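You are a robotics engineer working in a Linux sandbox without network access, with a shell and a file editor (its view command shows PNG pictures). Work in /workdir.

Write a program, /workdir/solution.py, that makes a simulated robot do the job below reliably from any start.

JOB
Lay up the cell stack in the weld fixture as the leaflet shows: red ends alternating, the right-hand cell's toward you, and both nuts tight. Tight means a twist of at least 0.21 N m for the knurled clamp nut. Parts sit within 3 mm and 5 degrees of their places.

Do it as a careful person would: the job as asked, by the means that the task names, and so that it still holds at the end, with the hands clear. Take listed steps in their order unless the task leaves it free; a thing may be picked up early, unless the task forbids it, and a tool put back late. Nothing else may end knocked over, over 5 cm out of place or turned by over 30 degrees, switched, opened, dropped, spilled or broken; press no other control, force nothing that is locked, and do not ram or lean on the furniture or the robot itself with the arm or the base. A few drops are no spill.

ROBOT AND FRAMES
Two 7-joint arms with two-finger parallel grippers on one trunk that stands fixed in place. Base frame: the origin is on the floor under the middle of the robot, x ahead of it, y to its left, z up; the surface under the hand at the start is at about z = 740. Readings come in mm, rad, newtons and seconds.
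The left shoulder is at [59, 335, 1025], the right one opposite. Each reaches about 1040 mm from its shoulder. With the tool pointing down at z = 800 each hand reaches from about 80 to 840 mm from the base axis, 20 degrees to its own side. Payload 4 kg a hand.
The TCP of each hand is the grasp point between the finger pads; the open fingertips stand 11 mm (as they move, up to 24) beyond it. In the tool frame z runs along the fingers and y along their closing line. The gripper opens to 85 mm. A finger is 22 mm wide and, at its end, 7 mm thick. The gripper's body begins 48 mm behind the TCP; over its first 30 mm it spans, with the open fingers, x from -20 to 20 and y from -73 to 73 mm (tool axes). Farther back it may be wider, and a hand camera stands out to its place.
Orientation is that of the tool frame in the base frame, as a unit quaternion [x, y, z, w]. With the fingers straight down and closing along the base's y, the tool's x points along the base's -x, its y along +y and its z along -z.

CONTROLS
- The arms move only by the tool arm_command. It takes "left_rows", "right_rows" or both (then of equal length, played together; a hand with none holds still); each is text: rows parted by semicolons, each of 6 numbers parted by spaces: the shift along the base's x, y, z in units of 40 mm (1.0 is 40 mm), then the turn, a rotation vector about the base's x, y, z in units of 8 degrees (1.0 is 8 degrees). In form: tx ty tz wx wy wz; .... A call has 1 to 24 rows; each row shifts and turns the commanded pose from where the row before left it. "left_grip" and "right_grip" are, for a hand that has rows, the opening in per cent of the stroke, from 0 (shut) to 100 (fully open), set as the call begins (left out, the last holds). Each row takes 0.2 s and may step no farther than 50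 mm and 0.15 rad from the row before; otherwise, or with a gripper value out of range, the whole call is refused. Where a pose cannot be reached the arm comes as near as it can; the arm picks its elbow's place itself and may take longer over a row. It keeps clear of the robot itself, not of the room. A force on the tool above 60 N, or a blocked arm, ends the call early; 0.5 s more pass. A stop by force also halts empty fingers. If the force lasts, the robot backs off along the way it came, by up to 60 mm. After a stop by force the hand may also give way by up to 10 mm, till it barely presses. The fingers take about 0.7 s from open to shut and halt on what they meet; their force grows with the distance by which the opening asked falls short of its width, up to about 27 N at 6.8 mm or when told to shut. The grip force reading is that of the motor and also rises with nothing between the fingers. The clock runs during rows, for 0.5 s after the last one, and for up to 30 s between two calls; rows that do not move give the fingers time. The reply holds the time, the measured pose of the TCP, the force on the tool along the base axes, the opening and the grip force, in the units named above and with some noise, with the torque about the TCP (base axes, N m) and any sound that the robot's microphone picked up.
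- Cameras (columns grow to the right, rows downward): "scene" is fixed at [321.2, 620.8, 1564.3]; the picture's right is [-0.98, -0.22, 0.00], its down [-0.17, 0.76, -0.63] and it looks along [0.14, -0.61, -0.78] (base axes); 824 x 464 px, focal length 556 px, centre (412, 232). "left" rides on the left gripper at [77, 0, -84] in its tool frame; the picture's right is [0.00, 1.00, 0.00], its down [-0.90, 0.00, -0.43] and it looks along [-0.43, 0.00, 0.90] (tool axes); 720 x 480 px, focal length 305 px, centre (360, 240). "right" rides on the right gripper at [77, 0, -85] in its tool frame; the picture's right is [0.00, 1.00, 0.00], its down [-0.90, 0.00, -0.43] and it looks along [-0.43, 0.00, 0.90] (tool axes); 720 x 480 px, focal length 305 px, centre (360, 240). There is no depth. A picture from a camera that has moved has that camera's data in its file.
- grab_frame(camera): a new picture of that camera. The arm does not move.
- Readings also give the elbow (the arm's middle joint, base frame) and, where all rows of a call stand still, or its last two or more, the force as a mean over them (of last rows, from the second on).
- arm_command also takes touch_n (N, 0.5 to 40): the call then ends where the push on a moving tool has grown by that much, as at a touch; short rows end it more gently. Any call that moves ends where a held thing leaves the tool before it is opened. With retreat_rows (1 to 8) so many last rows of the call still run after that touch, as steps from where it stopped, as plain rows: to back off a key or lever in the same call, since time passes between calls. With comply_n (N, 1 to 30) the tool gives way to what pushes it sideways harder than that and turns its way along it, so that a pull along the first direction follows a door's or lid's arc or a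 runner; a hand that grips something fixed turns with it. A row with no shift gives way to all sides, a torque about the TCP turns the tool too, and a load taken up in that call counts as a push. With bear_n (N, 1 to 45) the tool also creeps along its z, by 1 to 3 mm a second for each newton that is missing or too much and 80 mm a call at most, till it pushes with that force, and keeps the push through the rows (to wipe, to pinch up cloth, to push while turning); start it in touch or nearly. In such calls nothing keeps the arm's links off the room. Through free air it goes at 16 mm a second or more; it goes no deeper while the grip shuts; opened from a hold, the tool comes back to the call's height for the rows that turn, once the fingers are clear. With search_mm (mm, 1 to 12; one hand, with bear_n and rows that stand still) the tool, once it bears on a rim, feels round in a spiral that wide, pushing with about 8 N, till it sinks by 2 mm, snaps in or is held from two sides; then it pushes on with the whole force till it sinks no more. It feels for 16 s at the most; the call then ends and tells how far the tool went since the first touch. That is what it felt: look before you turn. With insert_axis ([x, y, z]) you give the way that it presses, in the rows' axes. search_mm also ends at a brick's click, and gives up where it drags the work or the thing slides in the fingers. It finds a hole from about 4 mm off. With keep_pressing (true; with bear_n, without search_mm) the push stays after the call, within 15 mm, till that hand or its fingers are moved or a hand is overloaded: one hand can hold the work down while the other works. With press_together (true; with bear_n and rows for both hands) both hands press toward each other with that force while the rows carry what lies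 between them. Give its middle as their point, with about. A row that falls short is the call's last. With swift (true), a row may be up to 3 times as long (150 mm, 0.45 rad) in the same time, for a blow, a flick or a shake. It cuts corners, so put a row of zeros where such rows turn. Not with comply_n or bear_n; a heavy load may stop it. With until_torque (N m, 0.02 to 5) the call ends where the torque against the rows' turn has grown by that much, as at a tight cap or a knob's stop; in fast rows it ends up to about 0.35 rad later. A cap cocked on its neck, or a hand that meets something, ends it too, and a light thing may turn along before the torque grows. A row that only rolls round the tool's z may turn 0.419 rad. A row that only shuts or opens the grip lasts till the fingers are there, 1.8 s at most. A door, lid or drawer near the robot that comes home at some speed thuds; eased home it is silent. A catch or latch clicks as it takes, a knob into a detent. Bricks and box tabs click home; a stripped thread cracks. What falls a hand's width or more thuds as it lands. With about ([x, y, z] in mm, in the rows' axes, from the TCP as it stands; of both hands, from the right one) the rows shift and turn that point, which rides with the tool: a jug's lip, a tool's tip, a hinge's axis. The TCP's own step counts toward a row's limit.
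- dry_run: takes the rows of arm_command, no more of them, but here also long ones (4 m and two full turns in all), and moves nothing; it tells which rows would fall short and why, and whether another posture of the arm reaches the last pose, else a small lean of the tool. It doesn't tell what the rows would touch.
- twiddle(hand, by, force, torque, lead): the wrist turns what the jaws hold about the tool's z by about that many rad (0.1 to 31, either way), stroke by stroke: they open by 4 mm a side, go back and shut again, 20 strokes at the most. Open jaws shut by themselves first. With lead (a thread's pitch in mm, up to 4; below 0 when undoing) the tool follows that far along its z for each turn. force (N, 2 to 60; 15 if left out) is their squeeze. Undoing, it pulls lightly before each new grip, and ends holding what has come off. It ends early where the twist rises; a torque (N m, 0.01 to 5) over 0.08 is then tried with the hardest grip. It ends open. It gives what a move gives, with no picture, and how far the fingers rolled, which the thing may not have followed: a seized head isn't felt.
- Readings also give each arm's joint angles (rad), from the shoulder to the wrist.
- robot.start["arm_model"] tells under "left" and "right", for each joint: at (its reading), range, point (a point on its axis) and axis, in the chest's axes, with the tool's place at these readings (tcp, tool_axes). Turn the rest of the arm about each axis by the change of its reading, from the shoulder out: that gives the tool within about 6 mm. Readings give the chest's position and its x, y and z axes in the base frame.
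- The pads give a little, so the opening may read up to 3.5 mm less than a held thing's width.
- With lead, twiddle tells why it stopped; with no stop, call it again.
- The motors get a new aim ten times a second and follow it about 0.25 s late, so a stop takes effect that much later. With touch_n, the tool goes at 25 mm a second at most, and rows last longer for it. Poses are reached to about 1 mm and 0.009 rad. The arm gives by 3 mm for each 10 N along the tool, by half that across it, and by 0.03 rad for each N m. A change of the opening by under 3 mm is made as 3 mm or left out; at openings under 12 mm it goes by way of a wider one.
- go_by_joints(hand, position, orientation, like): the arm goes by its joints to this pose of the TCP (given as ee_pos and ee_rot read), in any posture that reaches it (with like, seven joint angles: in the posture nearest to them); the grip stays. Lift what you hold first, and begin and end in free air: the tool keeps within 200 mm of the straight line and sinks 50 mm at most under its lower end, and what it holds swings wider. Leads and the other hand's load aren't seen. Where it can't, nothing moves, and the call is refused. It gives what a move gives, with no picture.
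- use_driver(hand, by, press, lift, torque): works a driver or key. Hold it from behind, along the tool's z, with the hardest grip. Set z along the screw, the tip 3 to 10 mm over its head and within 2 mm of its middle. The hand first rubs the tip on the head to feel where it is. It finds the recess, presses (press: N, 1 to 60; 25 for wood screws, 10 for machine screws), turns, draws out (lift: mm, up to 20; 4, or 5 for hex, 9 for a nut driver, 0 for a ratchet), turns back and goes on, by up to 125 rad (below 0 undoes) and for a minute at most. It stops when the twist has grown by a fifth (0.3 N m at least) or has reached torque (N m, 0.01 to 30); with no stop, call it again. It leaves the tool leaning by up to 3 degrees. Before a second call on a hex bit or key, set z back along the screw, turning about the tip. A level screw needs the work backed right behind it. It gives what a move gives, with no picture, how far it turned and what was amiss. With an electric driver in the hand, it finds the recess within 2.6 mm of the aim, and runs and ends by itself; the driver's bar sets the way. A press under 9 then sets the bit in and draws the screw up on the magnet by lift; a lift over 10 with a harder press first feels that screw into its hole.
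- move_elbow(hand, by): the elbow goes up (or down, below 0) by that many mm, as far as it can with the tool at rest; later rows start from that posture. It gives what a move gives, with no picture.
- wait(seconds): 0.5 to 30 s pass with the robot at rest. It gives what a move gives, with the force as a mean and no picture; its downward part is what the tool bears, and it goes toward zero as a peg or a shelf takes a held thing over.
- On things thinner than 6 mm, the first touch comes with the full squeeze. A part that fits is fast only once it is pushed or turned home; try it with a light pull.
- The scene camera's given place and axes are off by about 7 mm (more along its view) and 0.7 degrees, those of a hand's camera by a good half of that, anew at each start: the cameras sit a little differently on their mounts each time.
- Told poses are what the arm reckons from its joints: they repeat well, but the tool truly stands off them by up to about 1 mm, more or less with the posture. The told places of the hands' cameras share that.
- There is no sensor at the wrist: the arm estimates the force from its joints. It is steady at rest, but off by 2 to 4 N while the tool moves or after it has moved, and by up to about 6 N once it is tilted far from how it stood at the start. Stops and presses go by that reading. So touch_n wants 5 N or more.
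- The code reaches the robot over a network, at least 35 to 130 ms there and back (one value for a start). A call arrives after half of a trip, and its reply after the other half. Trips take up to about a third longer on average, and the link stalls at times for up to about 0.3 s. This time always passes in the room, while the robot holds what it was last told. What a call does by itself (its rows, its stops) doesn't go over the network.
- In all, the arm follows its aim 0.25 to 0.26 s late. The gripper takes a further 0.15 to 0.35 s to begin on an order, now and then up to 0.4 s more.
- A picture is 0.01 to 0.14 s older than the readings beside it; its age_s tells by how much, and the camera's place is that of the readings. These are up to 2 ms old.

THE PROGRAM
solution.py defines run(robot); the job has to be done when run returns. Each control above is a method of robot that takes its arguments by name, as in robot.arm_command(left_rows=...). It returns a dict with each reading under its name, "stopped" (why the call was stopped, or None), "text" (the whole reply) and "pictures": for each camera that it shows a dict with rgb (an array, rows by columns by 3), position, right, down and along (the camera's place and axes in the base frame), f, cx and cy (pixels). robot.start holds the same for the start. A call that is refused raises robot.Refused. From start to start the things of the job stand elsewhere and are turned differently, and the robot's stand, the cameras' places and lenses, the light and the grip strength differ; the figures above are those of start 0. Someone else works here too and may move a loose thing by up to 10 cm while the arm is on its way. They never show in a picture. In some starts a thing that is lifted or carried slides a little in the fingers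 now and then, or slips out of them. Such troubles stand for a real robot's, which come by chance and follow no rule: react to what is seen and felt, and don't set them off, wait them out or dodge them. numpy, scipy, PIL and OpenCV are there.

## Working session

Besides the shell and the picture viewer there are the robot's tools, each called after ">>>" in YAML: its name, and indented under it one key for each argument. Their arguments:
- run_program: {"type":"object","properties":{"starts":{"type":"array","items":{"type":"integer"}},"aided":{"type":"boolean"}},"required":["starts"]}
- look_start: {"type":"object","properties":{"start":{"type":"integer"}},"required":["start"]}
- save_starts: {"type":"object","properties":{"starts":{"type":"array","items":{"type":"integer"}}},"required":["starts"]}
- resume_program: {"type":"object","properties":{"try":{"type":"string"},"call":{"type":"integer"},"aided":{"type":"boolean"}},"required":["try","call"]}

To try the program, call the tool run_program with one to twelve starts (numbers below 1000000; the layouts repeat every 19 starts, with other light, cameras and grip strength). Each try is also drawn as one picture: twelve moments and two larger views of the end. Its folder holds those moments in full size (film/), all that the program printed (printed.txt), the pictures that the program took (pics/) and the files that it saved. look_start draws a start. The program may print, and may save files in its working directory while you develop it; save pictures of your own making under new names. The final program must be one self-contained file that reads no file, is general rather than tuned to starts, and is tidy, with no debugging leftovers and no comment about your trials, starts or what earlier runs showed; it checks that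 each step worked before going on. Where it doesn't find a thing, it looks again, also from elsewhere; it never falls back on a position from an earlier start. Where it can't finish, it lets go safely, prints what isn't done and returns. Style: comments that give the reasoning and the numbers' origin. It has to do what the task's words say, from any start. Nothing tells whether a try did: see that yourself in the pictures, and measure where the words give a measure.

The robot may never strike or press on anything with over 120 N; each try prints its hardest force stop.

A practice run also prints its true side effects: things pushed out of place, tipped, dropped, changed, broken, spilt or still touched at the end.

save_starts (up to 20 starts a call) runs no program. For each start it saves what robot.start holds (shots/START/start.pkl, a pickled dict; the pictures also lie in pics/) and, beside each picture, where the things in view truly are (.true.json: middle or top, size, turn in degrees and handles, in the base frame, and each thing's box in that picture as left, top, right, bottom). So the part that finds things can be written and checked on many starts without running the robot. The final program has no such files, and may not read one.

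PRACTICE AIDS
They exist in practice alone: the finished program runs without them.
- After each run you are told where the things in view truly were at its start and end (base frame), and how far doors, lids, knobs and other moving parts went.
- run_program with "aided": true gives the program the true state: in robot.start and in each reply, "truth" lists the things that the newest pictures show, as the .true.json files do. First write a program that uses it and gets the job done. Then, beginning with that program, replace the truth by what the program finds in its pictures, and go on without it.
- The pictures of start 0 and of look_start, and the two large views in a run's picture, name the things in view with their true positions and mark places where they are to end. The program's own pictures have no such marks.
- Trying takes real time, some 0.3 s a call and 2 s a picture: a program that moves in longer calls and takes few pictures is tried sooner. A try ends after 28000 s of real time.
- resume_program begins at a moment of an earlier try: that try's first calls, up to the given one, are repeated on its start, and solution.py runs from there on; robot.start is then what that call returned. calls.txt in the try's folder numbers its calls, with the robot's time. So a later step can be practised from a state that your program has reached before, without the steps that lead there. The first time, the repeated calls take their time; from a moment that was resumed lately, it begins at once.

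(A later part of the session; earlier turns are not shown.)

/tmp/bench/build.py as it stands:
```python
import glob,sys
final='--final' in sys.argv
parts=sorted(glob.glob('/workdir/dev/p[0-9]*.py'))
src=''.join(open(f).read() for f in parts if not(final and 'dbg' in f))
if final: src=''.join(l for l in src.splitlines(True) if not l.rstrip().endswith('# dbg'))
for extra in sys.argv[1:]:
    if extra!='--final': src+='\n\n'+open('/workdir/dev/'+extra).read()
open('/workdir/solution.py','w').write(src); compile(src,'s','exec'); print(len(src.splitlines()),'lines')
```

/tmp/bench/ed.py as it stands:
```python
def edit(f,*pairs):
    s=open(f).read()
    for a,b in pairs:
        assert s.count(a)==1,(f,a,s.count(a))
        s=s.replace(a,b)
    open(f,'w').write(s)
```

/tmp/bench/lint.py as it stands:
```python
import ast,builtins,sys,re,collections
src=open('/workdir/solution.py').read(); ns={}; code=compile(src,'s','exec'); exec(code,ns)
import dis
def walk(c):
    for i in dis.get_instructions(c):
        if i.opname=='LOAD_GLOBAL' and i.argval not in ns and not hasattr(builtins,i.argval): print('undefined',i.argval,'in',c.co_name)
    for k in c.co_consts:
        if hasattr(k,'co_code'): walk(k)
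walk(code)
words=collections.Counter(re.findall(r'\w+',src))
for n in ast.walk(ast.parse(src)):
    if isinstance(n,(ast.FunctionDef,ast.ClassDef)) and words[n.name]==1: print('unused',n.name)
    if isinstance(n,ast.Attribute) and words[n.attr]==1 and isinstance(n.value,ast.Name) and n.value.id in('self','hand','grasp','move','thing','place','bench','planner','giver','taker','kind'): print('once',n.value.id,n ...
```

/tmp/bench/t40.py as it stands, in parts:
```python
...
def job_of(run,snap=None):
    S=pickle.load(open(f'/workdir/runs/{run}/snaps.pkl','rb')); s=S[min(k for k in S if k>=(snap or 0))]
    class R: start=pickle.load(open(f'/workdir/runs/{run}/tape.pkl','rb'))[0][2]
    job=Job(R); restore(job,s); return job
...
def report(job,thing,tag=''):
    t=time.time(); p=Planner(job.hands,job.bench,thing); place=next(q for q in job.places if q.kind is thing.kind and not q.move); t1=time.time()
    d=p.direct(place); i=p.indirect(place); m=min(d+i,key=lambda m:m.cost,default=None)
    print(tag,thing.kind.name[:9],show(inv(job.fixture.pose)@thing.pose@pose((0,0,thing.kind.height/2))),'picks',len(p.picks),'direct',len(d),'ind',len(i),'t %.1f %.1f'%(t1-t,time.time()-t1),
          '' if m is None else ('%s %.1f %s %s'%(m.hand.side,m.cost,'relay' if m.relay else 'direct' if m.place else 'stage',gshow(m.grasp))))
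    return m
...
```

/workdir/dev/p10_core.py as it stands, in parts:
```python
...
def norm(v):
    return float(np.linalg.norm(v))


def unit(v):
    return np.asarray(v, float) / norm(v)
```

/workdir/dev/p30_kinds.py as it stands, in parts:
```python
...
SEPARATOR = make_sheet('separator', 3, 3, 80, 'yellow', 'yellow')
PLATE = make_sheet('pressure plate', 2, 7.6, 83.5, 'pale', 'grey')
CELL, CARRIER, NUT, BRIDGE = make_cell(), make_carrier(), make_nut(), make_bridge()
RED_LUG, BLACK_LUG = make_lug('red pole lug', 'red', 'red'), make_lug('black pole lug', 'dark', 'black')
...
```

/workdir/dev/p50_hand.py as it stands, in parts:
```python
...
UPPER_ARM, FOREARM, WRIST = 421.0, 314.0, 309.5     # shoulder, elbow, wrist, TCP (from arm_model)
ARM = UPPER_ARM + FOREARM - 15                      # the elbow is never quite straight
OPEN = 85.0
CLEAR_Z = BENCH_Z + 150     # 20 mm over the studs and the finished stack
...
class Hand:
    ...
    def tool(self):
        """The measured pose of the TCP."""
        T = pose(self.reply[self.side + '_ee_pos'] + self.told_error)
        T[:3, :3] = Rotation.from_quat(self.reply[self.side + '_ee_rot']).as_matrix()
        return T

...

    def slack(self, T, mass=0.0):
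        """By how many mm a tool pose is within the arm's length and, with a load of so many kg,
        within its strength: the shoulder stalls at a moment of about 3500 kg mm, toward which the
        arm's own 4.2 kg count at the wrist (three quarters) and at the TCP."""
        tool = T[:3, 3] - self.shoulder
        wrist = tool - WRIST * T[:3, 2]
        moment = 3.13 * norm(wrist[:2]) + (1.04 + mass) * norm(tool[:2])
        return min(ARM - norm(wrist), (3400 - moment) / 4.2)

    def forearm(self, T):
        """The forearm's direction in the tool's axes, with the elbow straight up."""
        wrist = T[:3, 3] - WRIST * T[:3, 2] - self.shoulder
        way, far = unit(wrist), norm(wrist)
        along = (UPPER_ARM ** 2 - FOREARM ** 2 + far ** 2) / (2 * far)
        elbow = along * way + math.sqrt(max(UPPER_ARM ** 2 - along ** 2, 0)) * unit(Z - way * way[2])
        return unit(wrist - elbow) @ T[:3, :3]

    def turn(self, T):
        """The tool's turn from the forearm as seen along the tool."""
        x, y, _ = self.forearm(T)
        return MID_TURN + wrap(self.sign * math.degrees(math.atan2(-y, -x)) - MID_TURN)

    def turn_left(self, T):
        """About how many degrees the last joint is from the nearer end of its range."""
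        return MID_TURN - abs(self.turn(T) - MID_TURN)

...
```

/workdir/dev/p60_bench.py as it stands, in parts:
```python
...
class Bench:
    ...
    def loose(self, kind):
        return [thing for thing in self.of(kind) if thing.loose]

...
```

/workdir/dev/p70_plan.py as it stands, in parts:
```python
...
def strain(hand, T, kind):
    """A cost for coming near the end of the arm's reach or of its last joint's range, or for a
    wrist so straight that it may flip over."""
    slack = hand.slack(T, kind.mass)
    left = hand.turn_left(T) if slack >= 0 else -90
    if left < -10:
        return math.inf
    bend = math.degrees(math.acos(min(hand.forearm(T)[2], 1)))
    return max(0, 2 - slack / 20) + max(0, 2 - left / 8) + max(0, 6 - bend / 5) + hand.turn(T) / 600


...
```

```bash
cd /workdir/dev; cat p80*.py
```

```text
# ---------------------------------------------------------------- the job

class Job:
    def __init__(self, robot):
        self.robot = robot
        self.hands = [Hand(robot, 'right'), Hand(robot, 'left')]
        self.bench = Bench()
        self.steps = make_steps()
        self.places = [place for step in self.steps for place in step]
        self.fixture = None
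        self.busy = None        # the hand that is out over the bench
        self.move = None        # the move that it is making
        self.in_vain = 0        # searches in a row that found nothing

    # ------------------------------------------------------------ looking round

    def park(self, hand):
        hand.travel(hand.rest, OPEN)

    def other(self, hand):
        return self.hands[hand is self.hands[0]]

    def use(self, hand):
        """Only one hand is over the bench at a time."""
        if self.busy is not hand:
            self.park(self.other(hand))
        self.busy = hand
        if hand.twisted:
            self.park(hand)

    def look(self, hand, target, height, yaw, lean=0.0):
        """A picture of a point. It is of use even if the arm doesn't quite get there."""
        self.use(hand)
        for more in range(0, 200, 30):
            T = hand.overlooking(target, height + more, yaw, lean)
            if not self.bench.of(LEAFLET) or clearance([T], (OPEN,), solids(self.bench.others())) > 8:
                break
        with contextlib.suppress(Trouble):
            hand.travel(T, OPEN)
        return hand.picture()

    def spot_fixture(self, views):
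        """The fixture's rough pose from these pictures, or else from new ones of the bench."""
        stations = [(hand, np.array([x, 150 * hand.sign, BENCH_Z])) for x in (550, 400, 700) for hand in self.hands]
        while True:
            found = [one for view in views for one in guesses(view, FIXTURE, BENCH_Z, np.arange(-28, 29, 4), 1)]
            log('spot', [(round(s, 2), show(T)) for s, T in found])  # dbg
            if found:
                return max(found, key=lambda one: one[0])[1]
            if not stations:
                raise Trouble('the weld fixture is not to be seen')
            views = [self.look(*stations.pop(0), 380, 0)]

    def calibrate(self, hand, T):
        """Measures a hand's camera against the fixture, seen from three sides. A right fit
        meets about 0.7 of the edges."""
        for turn in (0, 15, 30):
            views = [self.look(hand, carry(T, (0, 0, 30)), 260, hand.sign * (yaw + turn), lean)
                     for yaw, lean in ((5, 15), (90, 0), (180, -20))]
            errors, T, quality = calibrate(views, self.spot_fixture(views[::-1][:1 + turn]))
            log('calibrated', hand.side, errors, quality, show(T))  # dbg
            if quality > 0.5:
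                break
        else:
            raise Trouble('the weld fixture could not be measured')
        if self.fixture is None:
            self.fixture = Thing(FIXTURE, pose((*T[:2, 3], BENCH_Z), yaw_of(T)), loose=False)
            self.bench.things.append(self.fixture)
        hand.errors = np.r_[errors, self.fixture.pose[:3, 3] - T[:3, 3]]
        for view in views:
            view.correct(hand.errors)
        return views

    def sweep(self, hand, turn=0):
        """Pictures of a hand's half of the bench: behind the fixture, the rack, and the front."""
        s, middle = hand.sign, self.fixture.pose[:3, 3]
        back, front = ((200, 420), (420, 170)) if s > 0 else ((0, -260), (-290, -60))
        stations = [((120, y, 0), 320, 180 - turn, -22) for y in back] + [((40, 270 * s, 50), 290, 5 + turn, 0)]
        stations += [((-150, y, 0), 320, 5 + turn, -8) for y in front]
        return [self.look(hand, middle + at, height, s * yaw, lean) for at, height, yaw, lean in stations]

    def survey(self):
        T = self.spot_fixture([View(self.robot.start['pictures'][hand.side], OPEN, hand.errors) for hand in self.hands])
        views = []
        for hand in self.hands:
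            views += self.calibrate(hand, T) + self.sweep(hand)
            T = self.fixture.pose
        self.bench.take_in(views)
        for rack in RACKS:
            self.bench.add_rack(rack, views)
        self.bench.find_leaflet()
        for hand in self.hands:
            hand.far_x = T[0, 3] + 120
        for kind in self.bench.missing():
            self.search(kind)

    def search_round(self, kind, near):
        """Looks at a spot from four sides for a missing thing, standing or fallen. A true sighting
        of a fallen one scores 0.3 to 0.6, others up to 0.2; one far off the spot is looked at again.
        After searches in vain, it looks from other sides and tries for weaker sightings too."""
        for last in (False, True):
            hand = min(self.hands, key=lambda hand: norm(hand.shoulder - near) - 120 * (hand is self.busy))
            views = [self.look(hand, near, 280, hand.sign * (yaw - 15 * self.in_vain), 11) for yaw in (275, 185, 95, 5)]
            self.bench.take_in(views)
            self.bench.find_leaflet()
            if kind not in self.bench.missing():
                return
            score, thing = fallen_sighting(views, kind, self.bench, near, 180)
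            log('  sighting', kind.name, near, round(score, 2), show(thing.pose), 'TRUTH', true_near(views[-1].truth, kind, thing.pose) or true_all(views[-1].truth, kind))  # dbg
            if score > 0.26 - 0.04 * self.in_vain and (last or norm(thing.middle[:2] - near[:2]) < 70):
                self.bench.things.append(thing)
                return
            if score < 0.15:
                return
            near = np.r_[thing.middle[:2], BENCH_Z]

    def search(self, kind):
        """Looks for a missing thing where one was lost, and then all over the bench."""
        bench = self.bench
        for _ in range(3):
            if bench.lost[kind] and kind in bench.missing():
                self.search_round(kind, bench.lost[kind].pop())
        for turn in (0, 70):
            if kind in bench.missing():
                views = [view for hand in self.hands for view in self.sweep(hand, turn + 20 * self.in_vain)]
                bench.take_in(views)
                for spot in hunches(views, kind, bench):
                    if kind in bench.missing():
                        self.search_round(kind, spot)
        bench.lost[kind].clear()

    # ------------------------------------------------------------ taking up

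    def inspect(self, move):
        """Looks at a standing thing from close above, and tells whether all there is as was planned for."""
        hand, thing = move.hand, move.thing
        before, known = thing.pose, list(self.bench.things)
        yaw = hand.numbers(pick_pose(hand, move.grasp, before))[5]
        # From a little to one side, a tall thing shows its face, and with that its lean.
        aside = pose(yaw=yaw)[:3, 1] * (55 if thing.kind.height > 50 else 0)
        aside *= np.sign(aside @ (hand.shoulder - thing.top))
        thing.views = [self.look(hand, thing.top + aside, 200, yaw, min(max(move.grasp.lean, -12), 12))]
        self.bench.check(thing.views, thing, close=True)
        self.bench.take_in(thing.views)
        change = inv(before) @ thing.pose
        log('  inspect', self.bench.things == known, show(change))  # dbg
        return self.bench.things == known and norm(change[:3, 3]) < 5 and norm(turn_of(change)) < 5

    def approach(self, move):
        """Brings the open fingers close to a thing, and measures it once more from there."""
        hand, grasp, thing = move.hand, move.grasp, move.thing
        kind, views = thing.kind, thing.views
        self.bench.stir(thing)
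        hand.travel(pick_pose(hand, grasp, thing.pose) @ grasp.way[0], opening(grasp.span, PICK_PLAY))
        close = hand.picture()
        spread = (1.5, 1.5, 1.5, 1, 1, 1) if move.rescue else known_spread(kind)
        T, edges = settle([*views, close], kind, thing.pose, spread, 2.5, self.bench.others(thing))
        log('  hover', edges, round(colour_at(close, kind, T, True), 2), show(inv(thing.pose) @ T), show(T))  # dbg
        # Metal mirrors the black gripper from here, so edges have to tell: 0.4 or more are met if it is there.
        if edges[-1] < 0.22 and not move.rescue and self.bench.uncovered(close, thing).mean() > 0.7:
            raise Trouble('the %s is no longer where it was' % kind.name)
        thing.pose = move.origin = T

    def grab(self, move):
        """Feels the open fingers round a thing, and shuts them."""
        hand, grasp, thing = move.hand, move.grasp, move.thing
        tool = pick_pose(hand, grasp, thing.pose)
        way = [tool @ step for step in grasp.way]
        hand.move(way[0] @ pose(-3 * grasp.out))
        for n, goal in enumerate(way[1:]):
            if hand.feel(goal, 15.0 if n else 7.0) and (inv(goal) @ hand.tool)[:3, 3] @ grasp.out > 2.5:
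                hand.move(way[0])
                raise Trouble('the fingers met something beside the %s' % thing.kind.name)
            log('  way', bool(hand.reply['stopped']), show(inv(goal) @ hand.tool), hand.force) if move.rescue else 0  # dbg
        if grasp.sink and not hand.reply['stopped']:
            hand.feel(way[-1] @ pose(-grasp.sink * grasp.out), 5.0, 1.0)
        hand.grip(0)
        log('  gripped', hand.width, hand.reply[hand.side + '_finger_force'], hand.force, show(inv(tool) @ hand.tool))  # dbg
        # On these hard things the pads give by 1 mm at the most; a bridge may also turn between them.
        if not grasp.width - (4 if thing.kind is BRIDGE else 2) < hand.width < grasp.span + 2.5:
            self.back_out(move)
            raise Trouble('the fingers did not shut on the %s as they should' % thing.kind.name)
        hand.hold = grasp.squared(grasp.pose @ inv(thing.pose @ grasp.pick) @ hand.tool)
        hand.load, hand.held_width, thing.loose = thing, min(hand.width, grasp.width), False

    def back_out(self, move):
        """Leaves a thing as it was, after the fingers have shut on it."""
        hand, grasp = move.hand, move.grasp
        hand.load = None
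        hand.grip(opening(max(grasp.span, hand.width), PICK_PLAY))
        hand.move(hand.aim @ grasp.way[0])

    def lift(self, move):
        """A fallen thing may be caught under something, so it is lifted by feel."""
        hand, thing = move.hand, move.thing
        if not move.rescue:
            hand.move(shifted(hand.aim, 30 * Z), 10.0)
            return
        planner, start = Planner(self.hands, self.bench, thing), hand.aim
        if hand.feel(shifted(start, planner.way_out(move.grasp)), 16 + 10 * thing.kind.mass):
            hand.feel(start)
            self.back_out(move)
            thing.loose = True
            raise Trouble('the %s is caught on something' % thing.kind.name)
        note('lifted', move, hand.picture())  # dbg
        move.origin = planner.refuge(hand, move.grasp, move.origin)

    def stand_up(self, move):
        hand, arc = move.hand, rising(move.origin)
        hand.follow([hand.aim] + swung(arc, hand.hold, move.swing))
        self.let_go(move, arc[-1])

    def shove(self, thing):
        """Pushes a thing that the fingers can't get round, if there is a way to."""
        for cost, hand, width, first, last, press in Planner(self.hands, self.bench, thing).pushes()[:12]:
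            self.use(hand)
            if hand.allows([hand.aloft(first), first, last, hand.aloft(last)]):
                log('SHOVE', thing.kind.name, hand.side, round(cost, 1), width, press, hand.numbers(first), hand.numbers(last))  # dbg
                self.bench.snags.append(first)
                self.bench.stir(thing)
                hand.travel(shifted(first, 30 * Z), width)
                if press:
                    hand.feel(shifted(first, -32 * Z))
                    hand.command(hand.line(shifted(hand.aim, (last - first)[:3, 3]), 3.0), bear_n=press)
                elif not hand.feel(first):
                    hand.feel(last, 14 + 10 * thing.kind.mass)
                log('  shoved', hand.reply['stopped'], hand.numbers(hand.aim), hand.force)  # dbg
                thing.pose = shifted(thing.pose, (hand.tool - first)[:3, 3] * (1, 1, 0))
                self.bench.forget(thing)
                # Where the tool was aimed shows only once it is free again.
                hand.command(hand.line(shifted(hand.aim, 20 * Z if press else 6 * unit((first - last)[:3, 3])), 8.0))
                hand.aim = hand.tool
                hand.move(hand.aloft(hand.aim), 15.0)
                raise Trouble('the %s had to be pushed from where it lay' % thing.kind.name)

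    # ------------------------------------------------------------ handing over

    def meet(self, move):
        """Holds the thing out where the other hand can take it, and gives that hand's move."""
        giver, taker = move.hand, self.other(move.hand)
        planner = Planner(self.hands, self.bench, move.thing)
        for _, T, taking in planner.meetings(giver, giver.hold, giver.width, planner.takings(taker, move.place))[:12]:
            take, leave = T @ taking.grasp.pose, taking.goal @ taking.grasp.pose
            log('  meeting', show(T), gshow(taking.grasp), giver.numbers(T @ giver.hold), taker.numbers(take))  # dbg
            if giver.allows([giver.aloft(giver.aim), T @ giver.hold]):
                giver.travel(T @ giver.hold)
                if taker.allows([take @ pose((0, 0, -100)), take]):
                    taking.origin = planner.refuge(taker, taking.grasp, move.origin)
                    return taking
        raise Trouble('the %s could not be handed over' % move.thing.kind.name)

    def hand_over(self, move):
        """Gives the thing to the other hand. As it may have swung in the first one, it is
        measured from there and from two places on the other's way."""
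        taking = self.meet(move)
        giver, taker, thing, grasp = move.hand, taking.hand, move.thing, taking.grasp
        views, fingers = [giver.picture()], [(make_fingers(giver.width), giver.tool)]
        take = thing.pose @ grasp.pose
        aside = -60 * np.sign((inv(take) @ giver.tool @ pose((0, 0, -100)))[1, 3])
        try:
            for go, step, reach in ((taker.travel, pose((0, aside, -100)), 10), (taker.move, grasp.way[0] @ pose(10 * grasp.out), 3)):
                go(thing.pose @ grasp.pose @ step, width=grasp.width + 20)
                views.append(taker.picture())
                thing.pose, edges = tumbled_fit(views, thing.kind, thing.pose, reach, fingers)
                log('  offered', round(edges, 2), show(inv(giver.tool @ inv(giver.hold)) @ thing.pose), 'TRUTH', true_near(views[-1].truth, thing.kind, thing.pose))  # dbg
            giver.hold = inv(thing.pose) @ giver.tool
            self.grab(taking)
        except Trouble:
            self.withdraw(taker)
            raise
        self.busy, self.move, giver.load = taker, taking, None
        giver.grip(opening(move.grasp.width, 20))
        self.withdraw(giver)
        return taking
< truncated lines 277-315 >
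...e([view], anchor.kind, anchor.pose, (1, 1, 1, 0.1, 0.1, 0.2), 2, self.bench.others(anchor),
                             pose(carry(anchor.pose, (0, 0, 60 * (anchor.kind is FIXTURE)))))
        seen = T @ inv(self.fixture.pose @ pose((0, 0, CARRIER_Z * (anchor.kind is CARRIER)))) @ move.goal
        log('  anchor', round(edges, 2), show(inv(move.goal) @ seen), 'miss', show(inv(seen) @ move.thing.pose))  # dbg
        return seen

    def let_go(self, move, T, loose=True):
        """Opens the fingers from a thing that is to rest at T, and draws them off it."""
        hand, grasp = move.hand, move.grasp
        move.thing.pose, move.thing.loose, hand.load = T, loose, None
        hand.grip(opening(grasp.width, PUT_PLAY))
        hand.move(shifted(hand.aim, (grasp.depth + 10) * (T @ grasp.side)[:3, 2]), 8.0)

    def set_down(self, move, T):
        """Sets a thing on the mat, or back in its rack, and lets go when that bears it."""
        hand = move.hand
        hand.travel(shifted(T @ hand.hold, 45 * Z))
        self.gauge(move, hand.picture())
        hand.move(shifted(T @ hand.hold, 35 * Z))
        hand.feel(shifted(T @ hand.hold, -4 * Z))
        log('  set down', show(inv(T) @ hand.tool @ inv(hand.hold)), hand.force)  # dbg
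        self.let_go(move, T)

    def line_up(self, move, offset):
        """Brings the thing to just over its guides, and gives its goal as seen from there."""
        hand, entry = move.hand, move.place.entry
        # A sheet first stops where the camera sees its foot against the fixture's plain floor.
        first = (move.goal @ move.grasp.frame)[:3, :3] @ ((35, 0, 30) if move.thing.kind in SHEETS else (0, 0, 20))
        hand.travel(shifted(move.goal @ hand.hold, first + entry * Z))
        self.gauge(move, hand.picture())
        seen = shifted(move.goal, offset)
        # Small moves end up to 1 mm off, so it closes in till one ends well.
        for height in (12, 8, 5, 3):
            hand.move(shifted(seen @ hand.hold, (entry + height) * Z))
            seen = shifted(self.sight(move), offset)
            miss = inv(seen) @ move.thing.pose
            if height < 12 and norm(miss[:2, 3]) < 0.5 and tilt_of(miss) < 0.5:
                break
        return seen

    def insert(self, move):
        """Feeds a thing into its place by feel. If it catches, it is lifted, measured again and
        tried a little to one side."""
        hand, place, kind = move.hand, move.place, move.thing.kind
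        obstacles = solids(self.bench.others(move.thing))
        widths = move.grasp.width, opening(move.grasp.width, PUT_PLAY)
        for n, (dx, dy) in enumerate(((0, 0), (0, 0), (0, 0.8), (0, -0.8), (1.2, 0), (-1.2, 0), (2.5, 0), (-2.5, 0))):
            if kind in (*SHEETS, CELL) and (n in (1, 4) or n == 0 and move.rescue):
                self.witness(move)
            seen = self.line_up(move, (dx, dy, 0))
            # Beside a neighbour the fingers can't follow a cell to the floor; it slides the last bit.
            short = next((z for z in range(25) if kind is not CELL
                          or clearance([shifted(move.goal @ hand.hold, z * Z)], widths, obstacles) > 1), 25)
            hand.feel(shifted(seen @ hand.hold, (short or -3) * Z), 8.0)
            left = (inv(seen) @ hand.tool @ inv(hand.hold))[2, 3]
            log('  fed', bool(hand.reply['stopped']), 'short', short, show(inv(seen) @ hand.tool @ inv(hand.hold)), hand.force)  # dbg
            if left < short + min(place.entry / 2, 6):
                break
            log('  CAUGHT')  # dbg
            hand.move(shifted(hand.aim, (place.entry + 20 - left) * Z), 8.0)
        else:
            raise Trouble('the %s did not go in' % place.name)
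        place.move = move
        if kind is NUT:
            self.tighten(move)
        self.let_go(move, shifted(move.goal, -place.thread * Z), loose=False)

    def twiddle(self, hand, by, torque):
        """Turns a nut down, and tells whether the twist rose. The stud is M8, so 1.25 mm a turn."""
        hand.call(self.robot.twiddle, hand=hand.side, by=by, force=20, torque=torque, lead=1.25)
        hand.aim = hand.tool
        log('  twiddle', torque, hand.reply.get('fingers rolled'), hand.reply['stopped'], hand.numbers(hand.aim))  # dbg
        return bool(hand.reply['stopped'])

    def tighten(self, move):
        """Spins a nut down till it stops twice running at 0.3 N m. As the wrist's reading of a twist
        can be 0.2 N m off, it then gets a last turn up to 0.45 N m or till the pads slip."""
        hand, stops = move.hand, []
        hand.load = None
        tight = shifted(move.goal @ move.grasp.pose, -move.place.thread * Z)
        while len(stops) < 8 and stops[-2:] != [True, True]:
            stops.append(self.twiddle(hand, 31, 0.3))
            # The open fingers go back onto the stud's axis, 3 mm up for the turns of the next call.
            level = pose(tight[:3, 3] + 3 * Z, yaw_of(hand.aim)) @ DOWN
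            hand.follow([hand.aim, level, level])
        self.twiddle(hand, 1.5, 0.45)

    def press(self, move):
        """Pushes a thing that stands proud down into its guides, one finger each side of its middle."""
        hand, thing = move.hand, move.thing
        tools = [thing.pose @ pose((0, 0, thing.kind.height + fingertip(45)), yaw_of(move.grasp.side) + turn) @ DOWN
                 for turn in (90, -90)]
        tool = min(tools, key=lambda tool: strain(hand, tool, thing.kind))
        hand.travel(shifted(tool, 8 * Z), 45)
        hand.feel(shifted(tool, (move.goal[2, 3] - thing.pose[2, 3] - 4) * Z), 14.0)
        hand.move(shifted(hand.aim, 25 * Z))

    def seated(self, move):
        """Looks whether a thing sits in its place, and measures it."""
        hand, thing, place = move.hand, move.thing, move.place
        seat = min(place.seats(self.fixture.pose), key=lambda T: norm(turn_of(inv(T) @ thing.pose)))
        self.use(hand)
        yaw = hand.numbers(move.goal @ move.grasp.pose)[5]
        thing.views = [self.look(hand, thing.top + pose(yaw=yaw)[:3, 1] * aside, 170, yaw) for aside in (-45, 45)]
        return self.bench.seated(thing, seat, place.entry + place.thread)

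    def confirm(self, move):
        """Checks a thing in its place, and helps it home if it stands proud. If it doesn't get
        there, it counts as loose again."""
        place, thing = move.place, move.thing
        for attempt in range(3):
            if self.seated(move):
                thing.views = []
                return
            over = norm(thing.pose[:2, 3] - move.goal[:2, 3]) < 4
            if thing not in self.bench.things or not over or thing.kind in BUSBARS or attempt == 2:
                break
            if thing.kind is NUT:
                move.hand.travel(thing.pose @ move.grasp.pose, opening(move.grasp.width, PICK_PLAY))
                self.tighten(move)
            else:
                self.press(move)
        place.move, place.doubts, thing.loose = None, place.doubts + 1, True
        raise Trouble('the %s does not sit right' % place.name)

    # ------------------------------------------------------------ the steps

    def choose(self, moves):
        """The cheapest of the moves that the arm's joints allow."""
        for move in sorted(moves, key=lambda move: move.cost)[:12]:
            hand, take, leave = move.hand, pick_pose(move.hand, move.grasp, move.thing.pose), move.goal @ move.grasp.pose
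            self.use(hand)
            up, over = (hand.aloft(shifted(T, (CLEAR_Z - at[2, 3]) * Z)) for T, at in ((take, move.thing.pose), (leave, move.goal)))
            onward = [up, over, shifted(leave, (move.place.entry + 15 if move.place else 15) * Z), leave]
            if move.grasp.use == 'raise':
                onward = swung(rising(move.thing.pose), move.grasp.pose, move.swing)[5::5]
            if hand.allows([hand.aloft(take), take] + onward[:1 if move.relay else None]):
                return move
            log('  not allowed', hand.side, hand.numbers(take), hand.numbers(leave))  # dbg
        return None

    def best_move(self, planners, place):
        """A move in two parts takes longer, so it is weighed only where the direct ones are awkward."""
        moves = [move for planner in planners for move in planner.direct(place)]
        return (self.choose([move for move in moves if move.cost < AWKWARD])
                or self.choose([move for move in moves if move.cost >= AWKWARD]
                               + [move for planner in planners for move in planner.indirect(place)]))

    def find(self, places):
        """Searches for what has been lost, and for what is needed next if there is none."""
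        bench, kinds = self.bench, [place.kind for place in places]
        for kind in bench.missing():
            if bench.lost[kind] or kind is kinds[0] and not bench.loose(kind):
                self.search(kind)
        self.in_vain = 0 if any(map(bench.loose, kinds)) else self.in_vain + 1
        if self.in_vain:
            raise Trouble('no %s was found' % kinds[0].name)

    def adopt(self, places):
        """A thing may have dropped right into its place; then it only has to be checked there."""
        for place in places:
            for thing in self.bench.loose(place.kind):
                if place.doubts < 2 and place.guides(thing, self.fixture.pose):
                    for move in sorted(Planner(self.hands, self.bench, thing).arrivals(place), key=lambda move: move.cost):
                        log('ADOPT', place.name, show(thing.pose))  # dbg
                        place.move, thing.pose, thing.loose = move, move.goal, False
                        self.confirm(move)
                        return True
        return False

    def plan(self, places):
        """The next move toward filling one of these places. What has fallen may be in the way of
        the rest, so it goes first if it can."""
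        bench = self.bench
        planners = functools.lru_cache(None)(lambda thing: Planner(self.hands, bench, thing))
        for thing in hemmed_in(self.hands, bench, self.fixture.pose, self.places) if places[0].kind not in SMALL else ():
            place = next(place for place in self.places if place.kind is thing.kind)
            move = self.choose(planners(thing).staging(place)) or self.choose(planners(thing).clearing())
            if move:
                return move
            if thing.fallen:
                self.shove(thing)
        for fallen, place in itertools.product((True, False), places):
            move = self.best_move([planners(thing) for thing in bench.loose(place.kind) if thing.fallen == fallen], place)
            if move:
                return move
        thing = max((thing for place in places for thing in bench.loose(place.kind)), key=lambda thing: thing.fallen * thing.middle[2])
        move = self.choose(planners(thing).clearing())
        if move:
            return move
        if thing.fallen or thing.kind not in SHEETS:
            self.shove(thing)
        bench.forget(thing)
        raise Trouble('the %s could not be taken as it lay' % thing.kind.name)

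    def advance(self, places):
        """Makes one move toward filling one of these places."""
        self.find(places)
        if self.adopt(places):
            return
        move = self.move = self.plan(places)
        log(move.place.name if move.place else 'STAGE ' + move.thing.kind.name, 'RESCUE' * move.rescue, 'RELAY' * move.relay, move.hand.side, 'cost %.1f' % move.cost, gshow(move.grasp), show(move.thing.pose), '->', show(move.goal))  # dbg
        if not move.rescue and not self.inspect(move):
            return
        # The try is held against this grasp till it has succeeded, so that another is chosen next.
        self.bench.snags.append(pick_pose(move.hand, move.grasp, move.thing.pose))
        self.approach(move)
        self.grab(move)
        if move.grasp.use == 'raise':
            self.stand_up(move)
            return
        self.lift(move)
        if move.relay:
            move = self.hand_over(move)
        if move.place:
            self.insert(move)
            self.confirm(move)
        else:
            self.set_down(move, move.goal)
        self.bench.snags.pop()

    def tidy_up(self):
        """After each move, done or not: what is still held is put down, and what has left the
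        fingers, or lies and may have been stirred by them, will have to be found again."""
        hand, move, self.move = self.busy, self.move, None
        if hand.load and not hand.lost_load():
            with contextlib.suppress(Trouble):
                self.set_down(move, move.origin)
        held, hand.load = hand.load, None
        if held and not hand.lost_load():
            # The arm can't get there, so the thing is lowered onto whatever is under it.
            hand.feel(shifted(hand.aim, (BENCH_Z - hand.aim[2, 3]) * Z))
            hand.grip(opening(hand.width, PICK_PLAY))
        if held:
            held.pose = hand.tool @ inv(hand.hold)
        for thing in [thing for thing in self.bench.things if thing is held or thing.fallen and not thing.views]:
            self.bench.forget(thing)

    def work(self, step):
        """Fills the places of one step. They are all looked at again if there was trouble meanwhile,
        and in the last step, whose parts only lie in their windows."""
        troubles, doubtful = 0, list(step) * (step is self.steps[-1])
        for _ in range(8 * len(step) + MOST_TROUBLES):
            snapshot(self)  # dbg
            places = [place for place in step if not place.move]
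            if not places and not doubtful:
                return
            try:
                if places:
                    self.advance(places)
                else:
                    self.confirm(doubtful.pop().move)
            except Trouble as trouble:
                print('Trouble:', trouble)
                log('TROUBLE', trouble)  # dbg
                troubles, doubtful = troubles + 1, list(step)
            self.tidy_up()
            if troubles > MOST_TROUBLES or self.in_vain > 2:
                break
        raise Trouble('a step could not be finished')

    def do(self):
        try:
            self.survey()
            for step in self.steps:
                self.work(step)
        except Trouble as trouble:
            print('Giving up:', trouble)
        for hand in self.hands:
            with contextlib.suppress(Trouble):
                self.park(hand)
        left = [place.name for place in self.places if not place.move]
        print('Not in place: ' + ', '.join(left) if left else 'The stack is laid up and both nuts are tight.')


MOST_TROUBLES = 15      # in one step


def run(robot):
    robot = Recorder(robot)  # dbg
    try:  # dbg
        Job(robot).do()  # dbg
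    except Exception:  # dbg
        import traceback; log(traceback.format_exc()); print('CRASH')  # dbg
    finally:  # dbg
        robot.save()  # dbg
    return  # dbg
    Job(robot).do()
```

```bash
cd /workdir/dev; cat > /tmp/e.py <<'E'
from ed import edit
edit('p50_hand.py',
('''    def forearm(self, T):
        """The forearm's direction in the tool's axes, with the elbow straight up."""
        wrist = T[:3, 3] - WRIST * T[:3, 2] - self.shoulder
        way, far = unit(wrist), norm(wrist)
        along = (UPPER_ARM ** 2 - FOREARM ** 2 + far ** 2) / (2 * far)
        elbow = along * way + math.sqrt(max(UPPER_ARM ** 2 - along ** 2, 0)) * unit(Z - way * way[2])
        return unit(wrist - elbow) @ T[:3, :3]

    def turn(self, T):
        """The tool's turn from the forearm as seen along the tool."""
        x, y, _ = self.forearm(T)
''','''    def turn(self, T):
        """The tool's turn from the forearm as seen along the tool, with the elbow straight up."""
        wrist = self.wrist(T)
        way, far = unit(wrist), norm(wrist)
        along = (UPPER_ARM ** 2 - FOREARM ** 2 + far ** 2) / (2 * far)
        elbow = along * way + math.sqrt(max(UPPER_ARM ** 2 - along ** 2, 0)) * unit(Z - way * way[2])
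        x, y, _ = (wrist - elbow) @ T[:3, :3]
'''),
('''    def slack(self, T, mass=0.0):''','''    def wrist(self, T):
        """Where the wrist is for a tool pose, from the shoulder."""
        return T[:3, 3] - WRIST * T[:3, 2] - self.shoulder

    def slack(self, T, mass=0.0):'''),
('''        tool = T[:3, 3] - self.shoulder
        wrist = tool - WRIST * T[:3, 2]
''','''        tool, wrist = T[:3, 3] - self.shoulder, self.wrist(T)
'''),
('''ARM = UPPER_ARM + FOREARM - 15                      # the elbow is never quite straight
''','''ARM = UPPER_ARM + FOREARM - 15                      # the elbow is never quite straight,
FOLDED = 265.0                                      # and bends by 140 degrees at the most
'''))
edit('p70_plan.py',
('''    """A cost for coming near the end of the arm's reach or of its last joint's range, or for a
    wrist so straight that it may flip over."""
    slack = hand.slack(T, kind.mass)
    left = hand.turn_left(T) if slack >= 0 else -90
    if left < -10:
        return math.inf
    bend = math.degrees(math.acos(min(hand.forearm(T)[2], 1)))
    return max(0, 2 - slack / 20) + max(0, 2 - left / 8) + max(0, 6 - bend / 5) + hand.turn(T) / 600
''','''    """A cost for coming near either end of the arm's reach, or of its last joint's range."""
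    slack = min(hand.slack(T, kind.mass), norm(hand.wrist(T)) - FOLDED)
    left = hand.turn_left(T) if slack >= 0 else -90
    if left < -10:
        return math.inf
    return max(0, 2 - slack / 20) + max(0, 2 - left / 8) + hand.turn(T) / 600
'''))
E
PYTHONPATH=. python3 /tmp/e.py && python3 build.py && python3 lint.py; grep -n "forearm" p*.py; cat t40.py | head -60
```

```text
2669 lines
unused run
unused restore
unused __getattr__
p50_hand.py:19:# The last joint turns the tool through 350 degrees from the forearm's line. The elbow swings
p50_hand.py:71:        joint is within its range. The forearm points some 30 degrees inward as a rule."""
p50_hand.py:95:        """The tool's turn from the forearm as seen along the tool, with the elbow straight up."""
# offline planner test on fallen poses
from replay import *
import sys
def job_of(run,snap=None):
    S=pickle.load(open(f'/workdir/runs/{run}/snaps.pkl','rb')); s=S[min(k for k in S if k>=(snap or 0))]
    class R: start=pickle.load(open(f'/workdir/runs/{run}/tape.pkl','rb'))[0][2]
    job=Job(R); restore(job,s); return job
def rest_on_floor(kind,T,z=740): return shifted(T,(z-bounds(solids([(kind,T)]))[0][:,2].min())*Z)
def report(job,thing,tag=''):
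    t=time.time(); p=Planner(job.hands,job.bench,thing); place=next(q for q in job.places if q.kind is thing.kind and not q.move); t1=time.time()
    d=p.direct(place); i=p.indirect(place); m=min(d+i,key=lambda m:m.cost,default=None)
    print(tag,thing.kind.name[:9],show(inv(job.fixture.pose)@thing.pose@pose((0,0,thing.kind.height/2))),'picks',len(p.picks),'direct',len(d),'ind',len(i),'t %.1f %.1f'%(t1-t,time.time()-t1),
          '' if m is None else ('%s %.1f %s %s'%(m.hand.side,m.cost,'relay' if m.relay else 'direct' if m.place else 'stage',gshow(m.grasp))))
    return m
if __name__=='__main__':
    job=job_of('020_start4'); F=job.fixture.pose; rng=np.random.default_rng(1)
    for t in job.bench.things: print(t.kind.name,show(inv(F)@t.pose))
    for kind,rests in ((SEPARATOR,[pose(roll=90)]),(PLATE,[pose(roll=90)]),(CELL,[pose(roll=90)]),(NUT,[pose(roll=90)]),(RED_LUG,[pose(roll=100),pose(pitch=101)]),(BRIDGE,[pose(pitch=90),pose(roll=180),pose(roll=133)])):
        thing=job.bench.loose(kind)[0]; old=thing.pose
        for rest in rests:
          for n in range(4):
            for _ in range(500):
                T=rest_on_floor(kind,F@pose((rng.uniform(-200,50),rng.uniform(-300,300),0),rng.uniform(0,360))@rest@pose((0,0,-kind.height/2)))
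                if gap(solids([(kind,T)]),solids(job.bench.others(thing)))>10: break
            thing.pose=T; report(job,thing)
        thing.pose=old
```

```bash
cd /workdir/dev; cat > /tmp/e.py <<'E'
from ed import edit
edit('p50_hand.py',
('''ARM = UPPER_ARM + FOREARM - 15                      # the elbow is never quite straight,
FOLDED = 265.0                                      # and bends by 140 degrees at the most
''','''ARM = UPPER_ARM + FOREARM - 15                      # the elbow is never quite straight
FOLDED = 265.0                                      # the same with the elbow 4 degrees short of its stop
'''))
E
PYTHONPATH=. python3 /tmp/e.py && python3 build.py && python3 lint.py; mkdir -p ../bak/j && cp p*.py ../bak/j/; timeout 300 python3 - <<'E'
from t40 import *
job=job_of('036_start58')
t=time.time()
for kind in (SEPARATOR,PLATE,CELL,CARRIER,NUT,BRIDGE,RED_LUG,BLACK_LUG):
    for thing in job.bench.loose(kind)[:1]: report(job,thing)
E
```

```text
2669 lines
unused run
unused restore
unused __getattr__
 separator (45.03 -261.36 44.71 | 1.75 0.06 0.02) picks 40 direct 70 ind 0 t 0.0 0.2 right 2.2 direct place side [  0   0  80   0   0 180] w 3 depth 22.0 lean 18
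 pressure  (45.34 -180.03 46.71 | -0.29 0.06 0.01) picks 99 direct 91 ind 0 t 0.1 0.4 right 4.4 direct place side [ 0  0 84  0  0  0] w 8 depth 11.5 lean 18
 cell (35.20 241.28 50.93 | 0.10 -0.04 0.06) picks 51 direct 38 ind 387 t 0.1 1.5 left 1.1 stage place side [  0   0  91   0   0 180] w 26 depth 14.0 lean 12
 busbar ca (-142.61 -267.63 12.41 | 0.06 0.06 -3.28) picks 50 direct 50 ind 224 t 0.1 1.5 left 1.7 stage place side [ 0  0 25  0  0 90] w 22 depth 14.0 lean -12
 clamp nut (-181.22 -33.22 8.38 | 0.01 -0.00 -0.04) picks 302 direct 96 ind 2100 t 0.6 7.8 left 0.7 stage place side [  0   0  16   0   0 -30] w 30 depth 11.5 lean 0
 bridge bu (-124.26 320.01 9.78 | 0.13 0.03 41.37) picks 225 direct 125 ind 2056 t 0.3 5.4 right 0.2 stage place side [ 0  0 20  0  0  0] w 16 depth 12.5 lean 0
 red pole  (-212.91 277.22 11.44 | -0.00 0.05 130.19) picks 272 direct 492 ind 2128 t 0.2 6.3 right 0.3 stage place side [  0   0  22   0   0 -90] w 16 depth 14.7 lean 0
 black pol (-210.12 60.45 12.13 | 0.03 0.01 -1.24) picks 337 direct 655 ind 3197 t 0.3 8.7 right 0.2 stage place side [ 0  0 22  0  0 30] w 16 depth 14.7 lean 0
```

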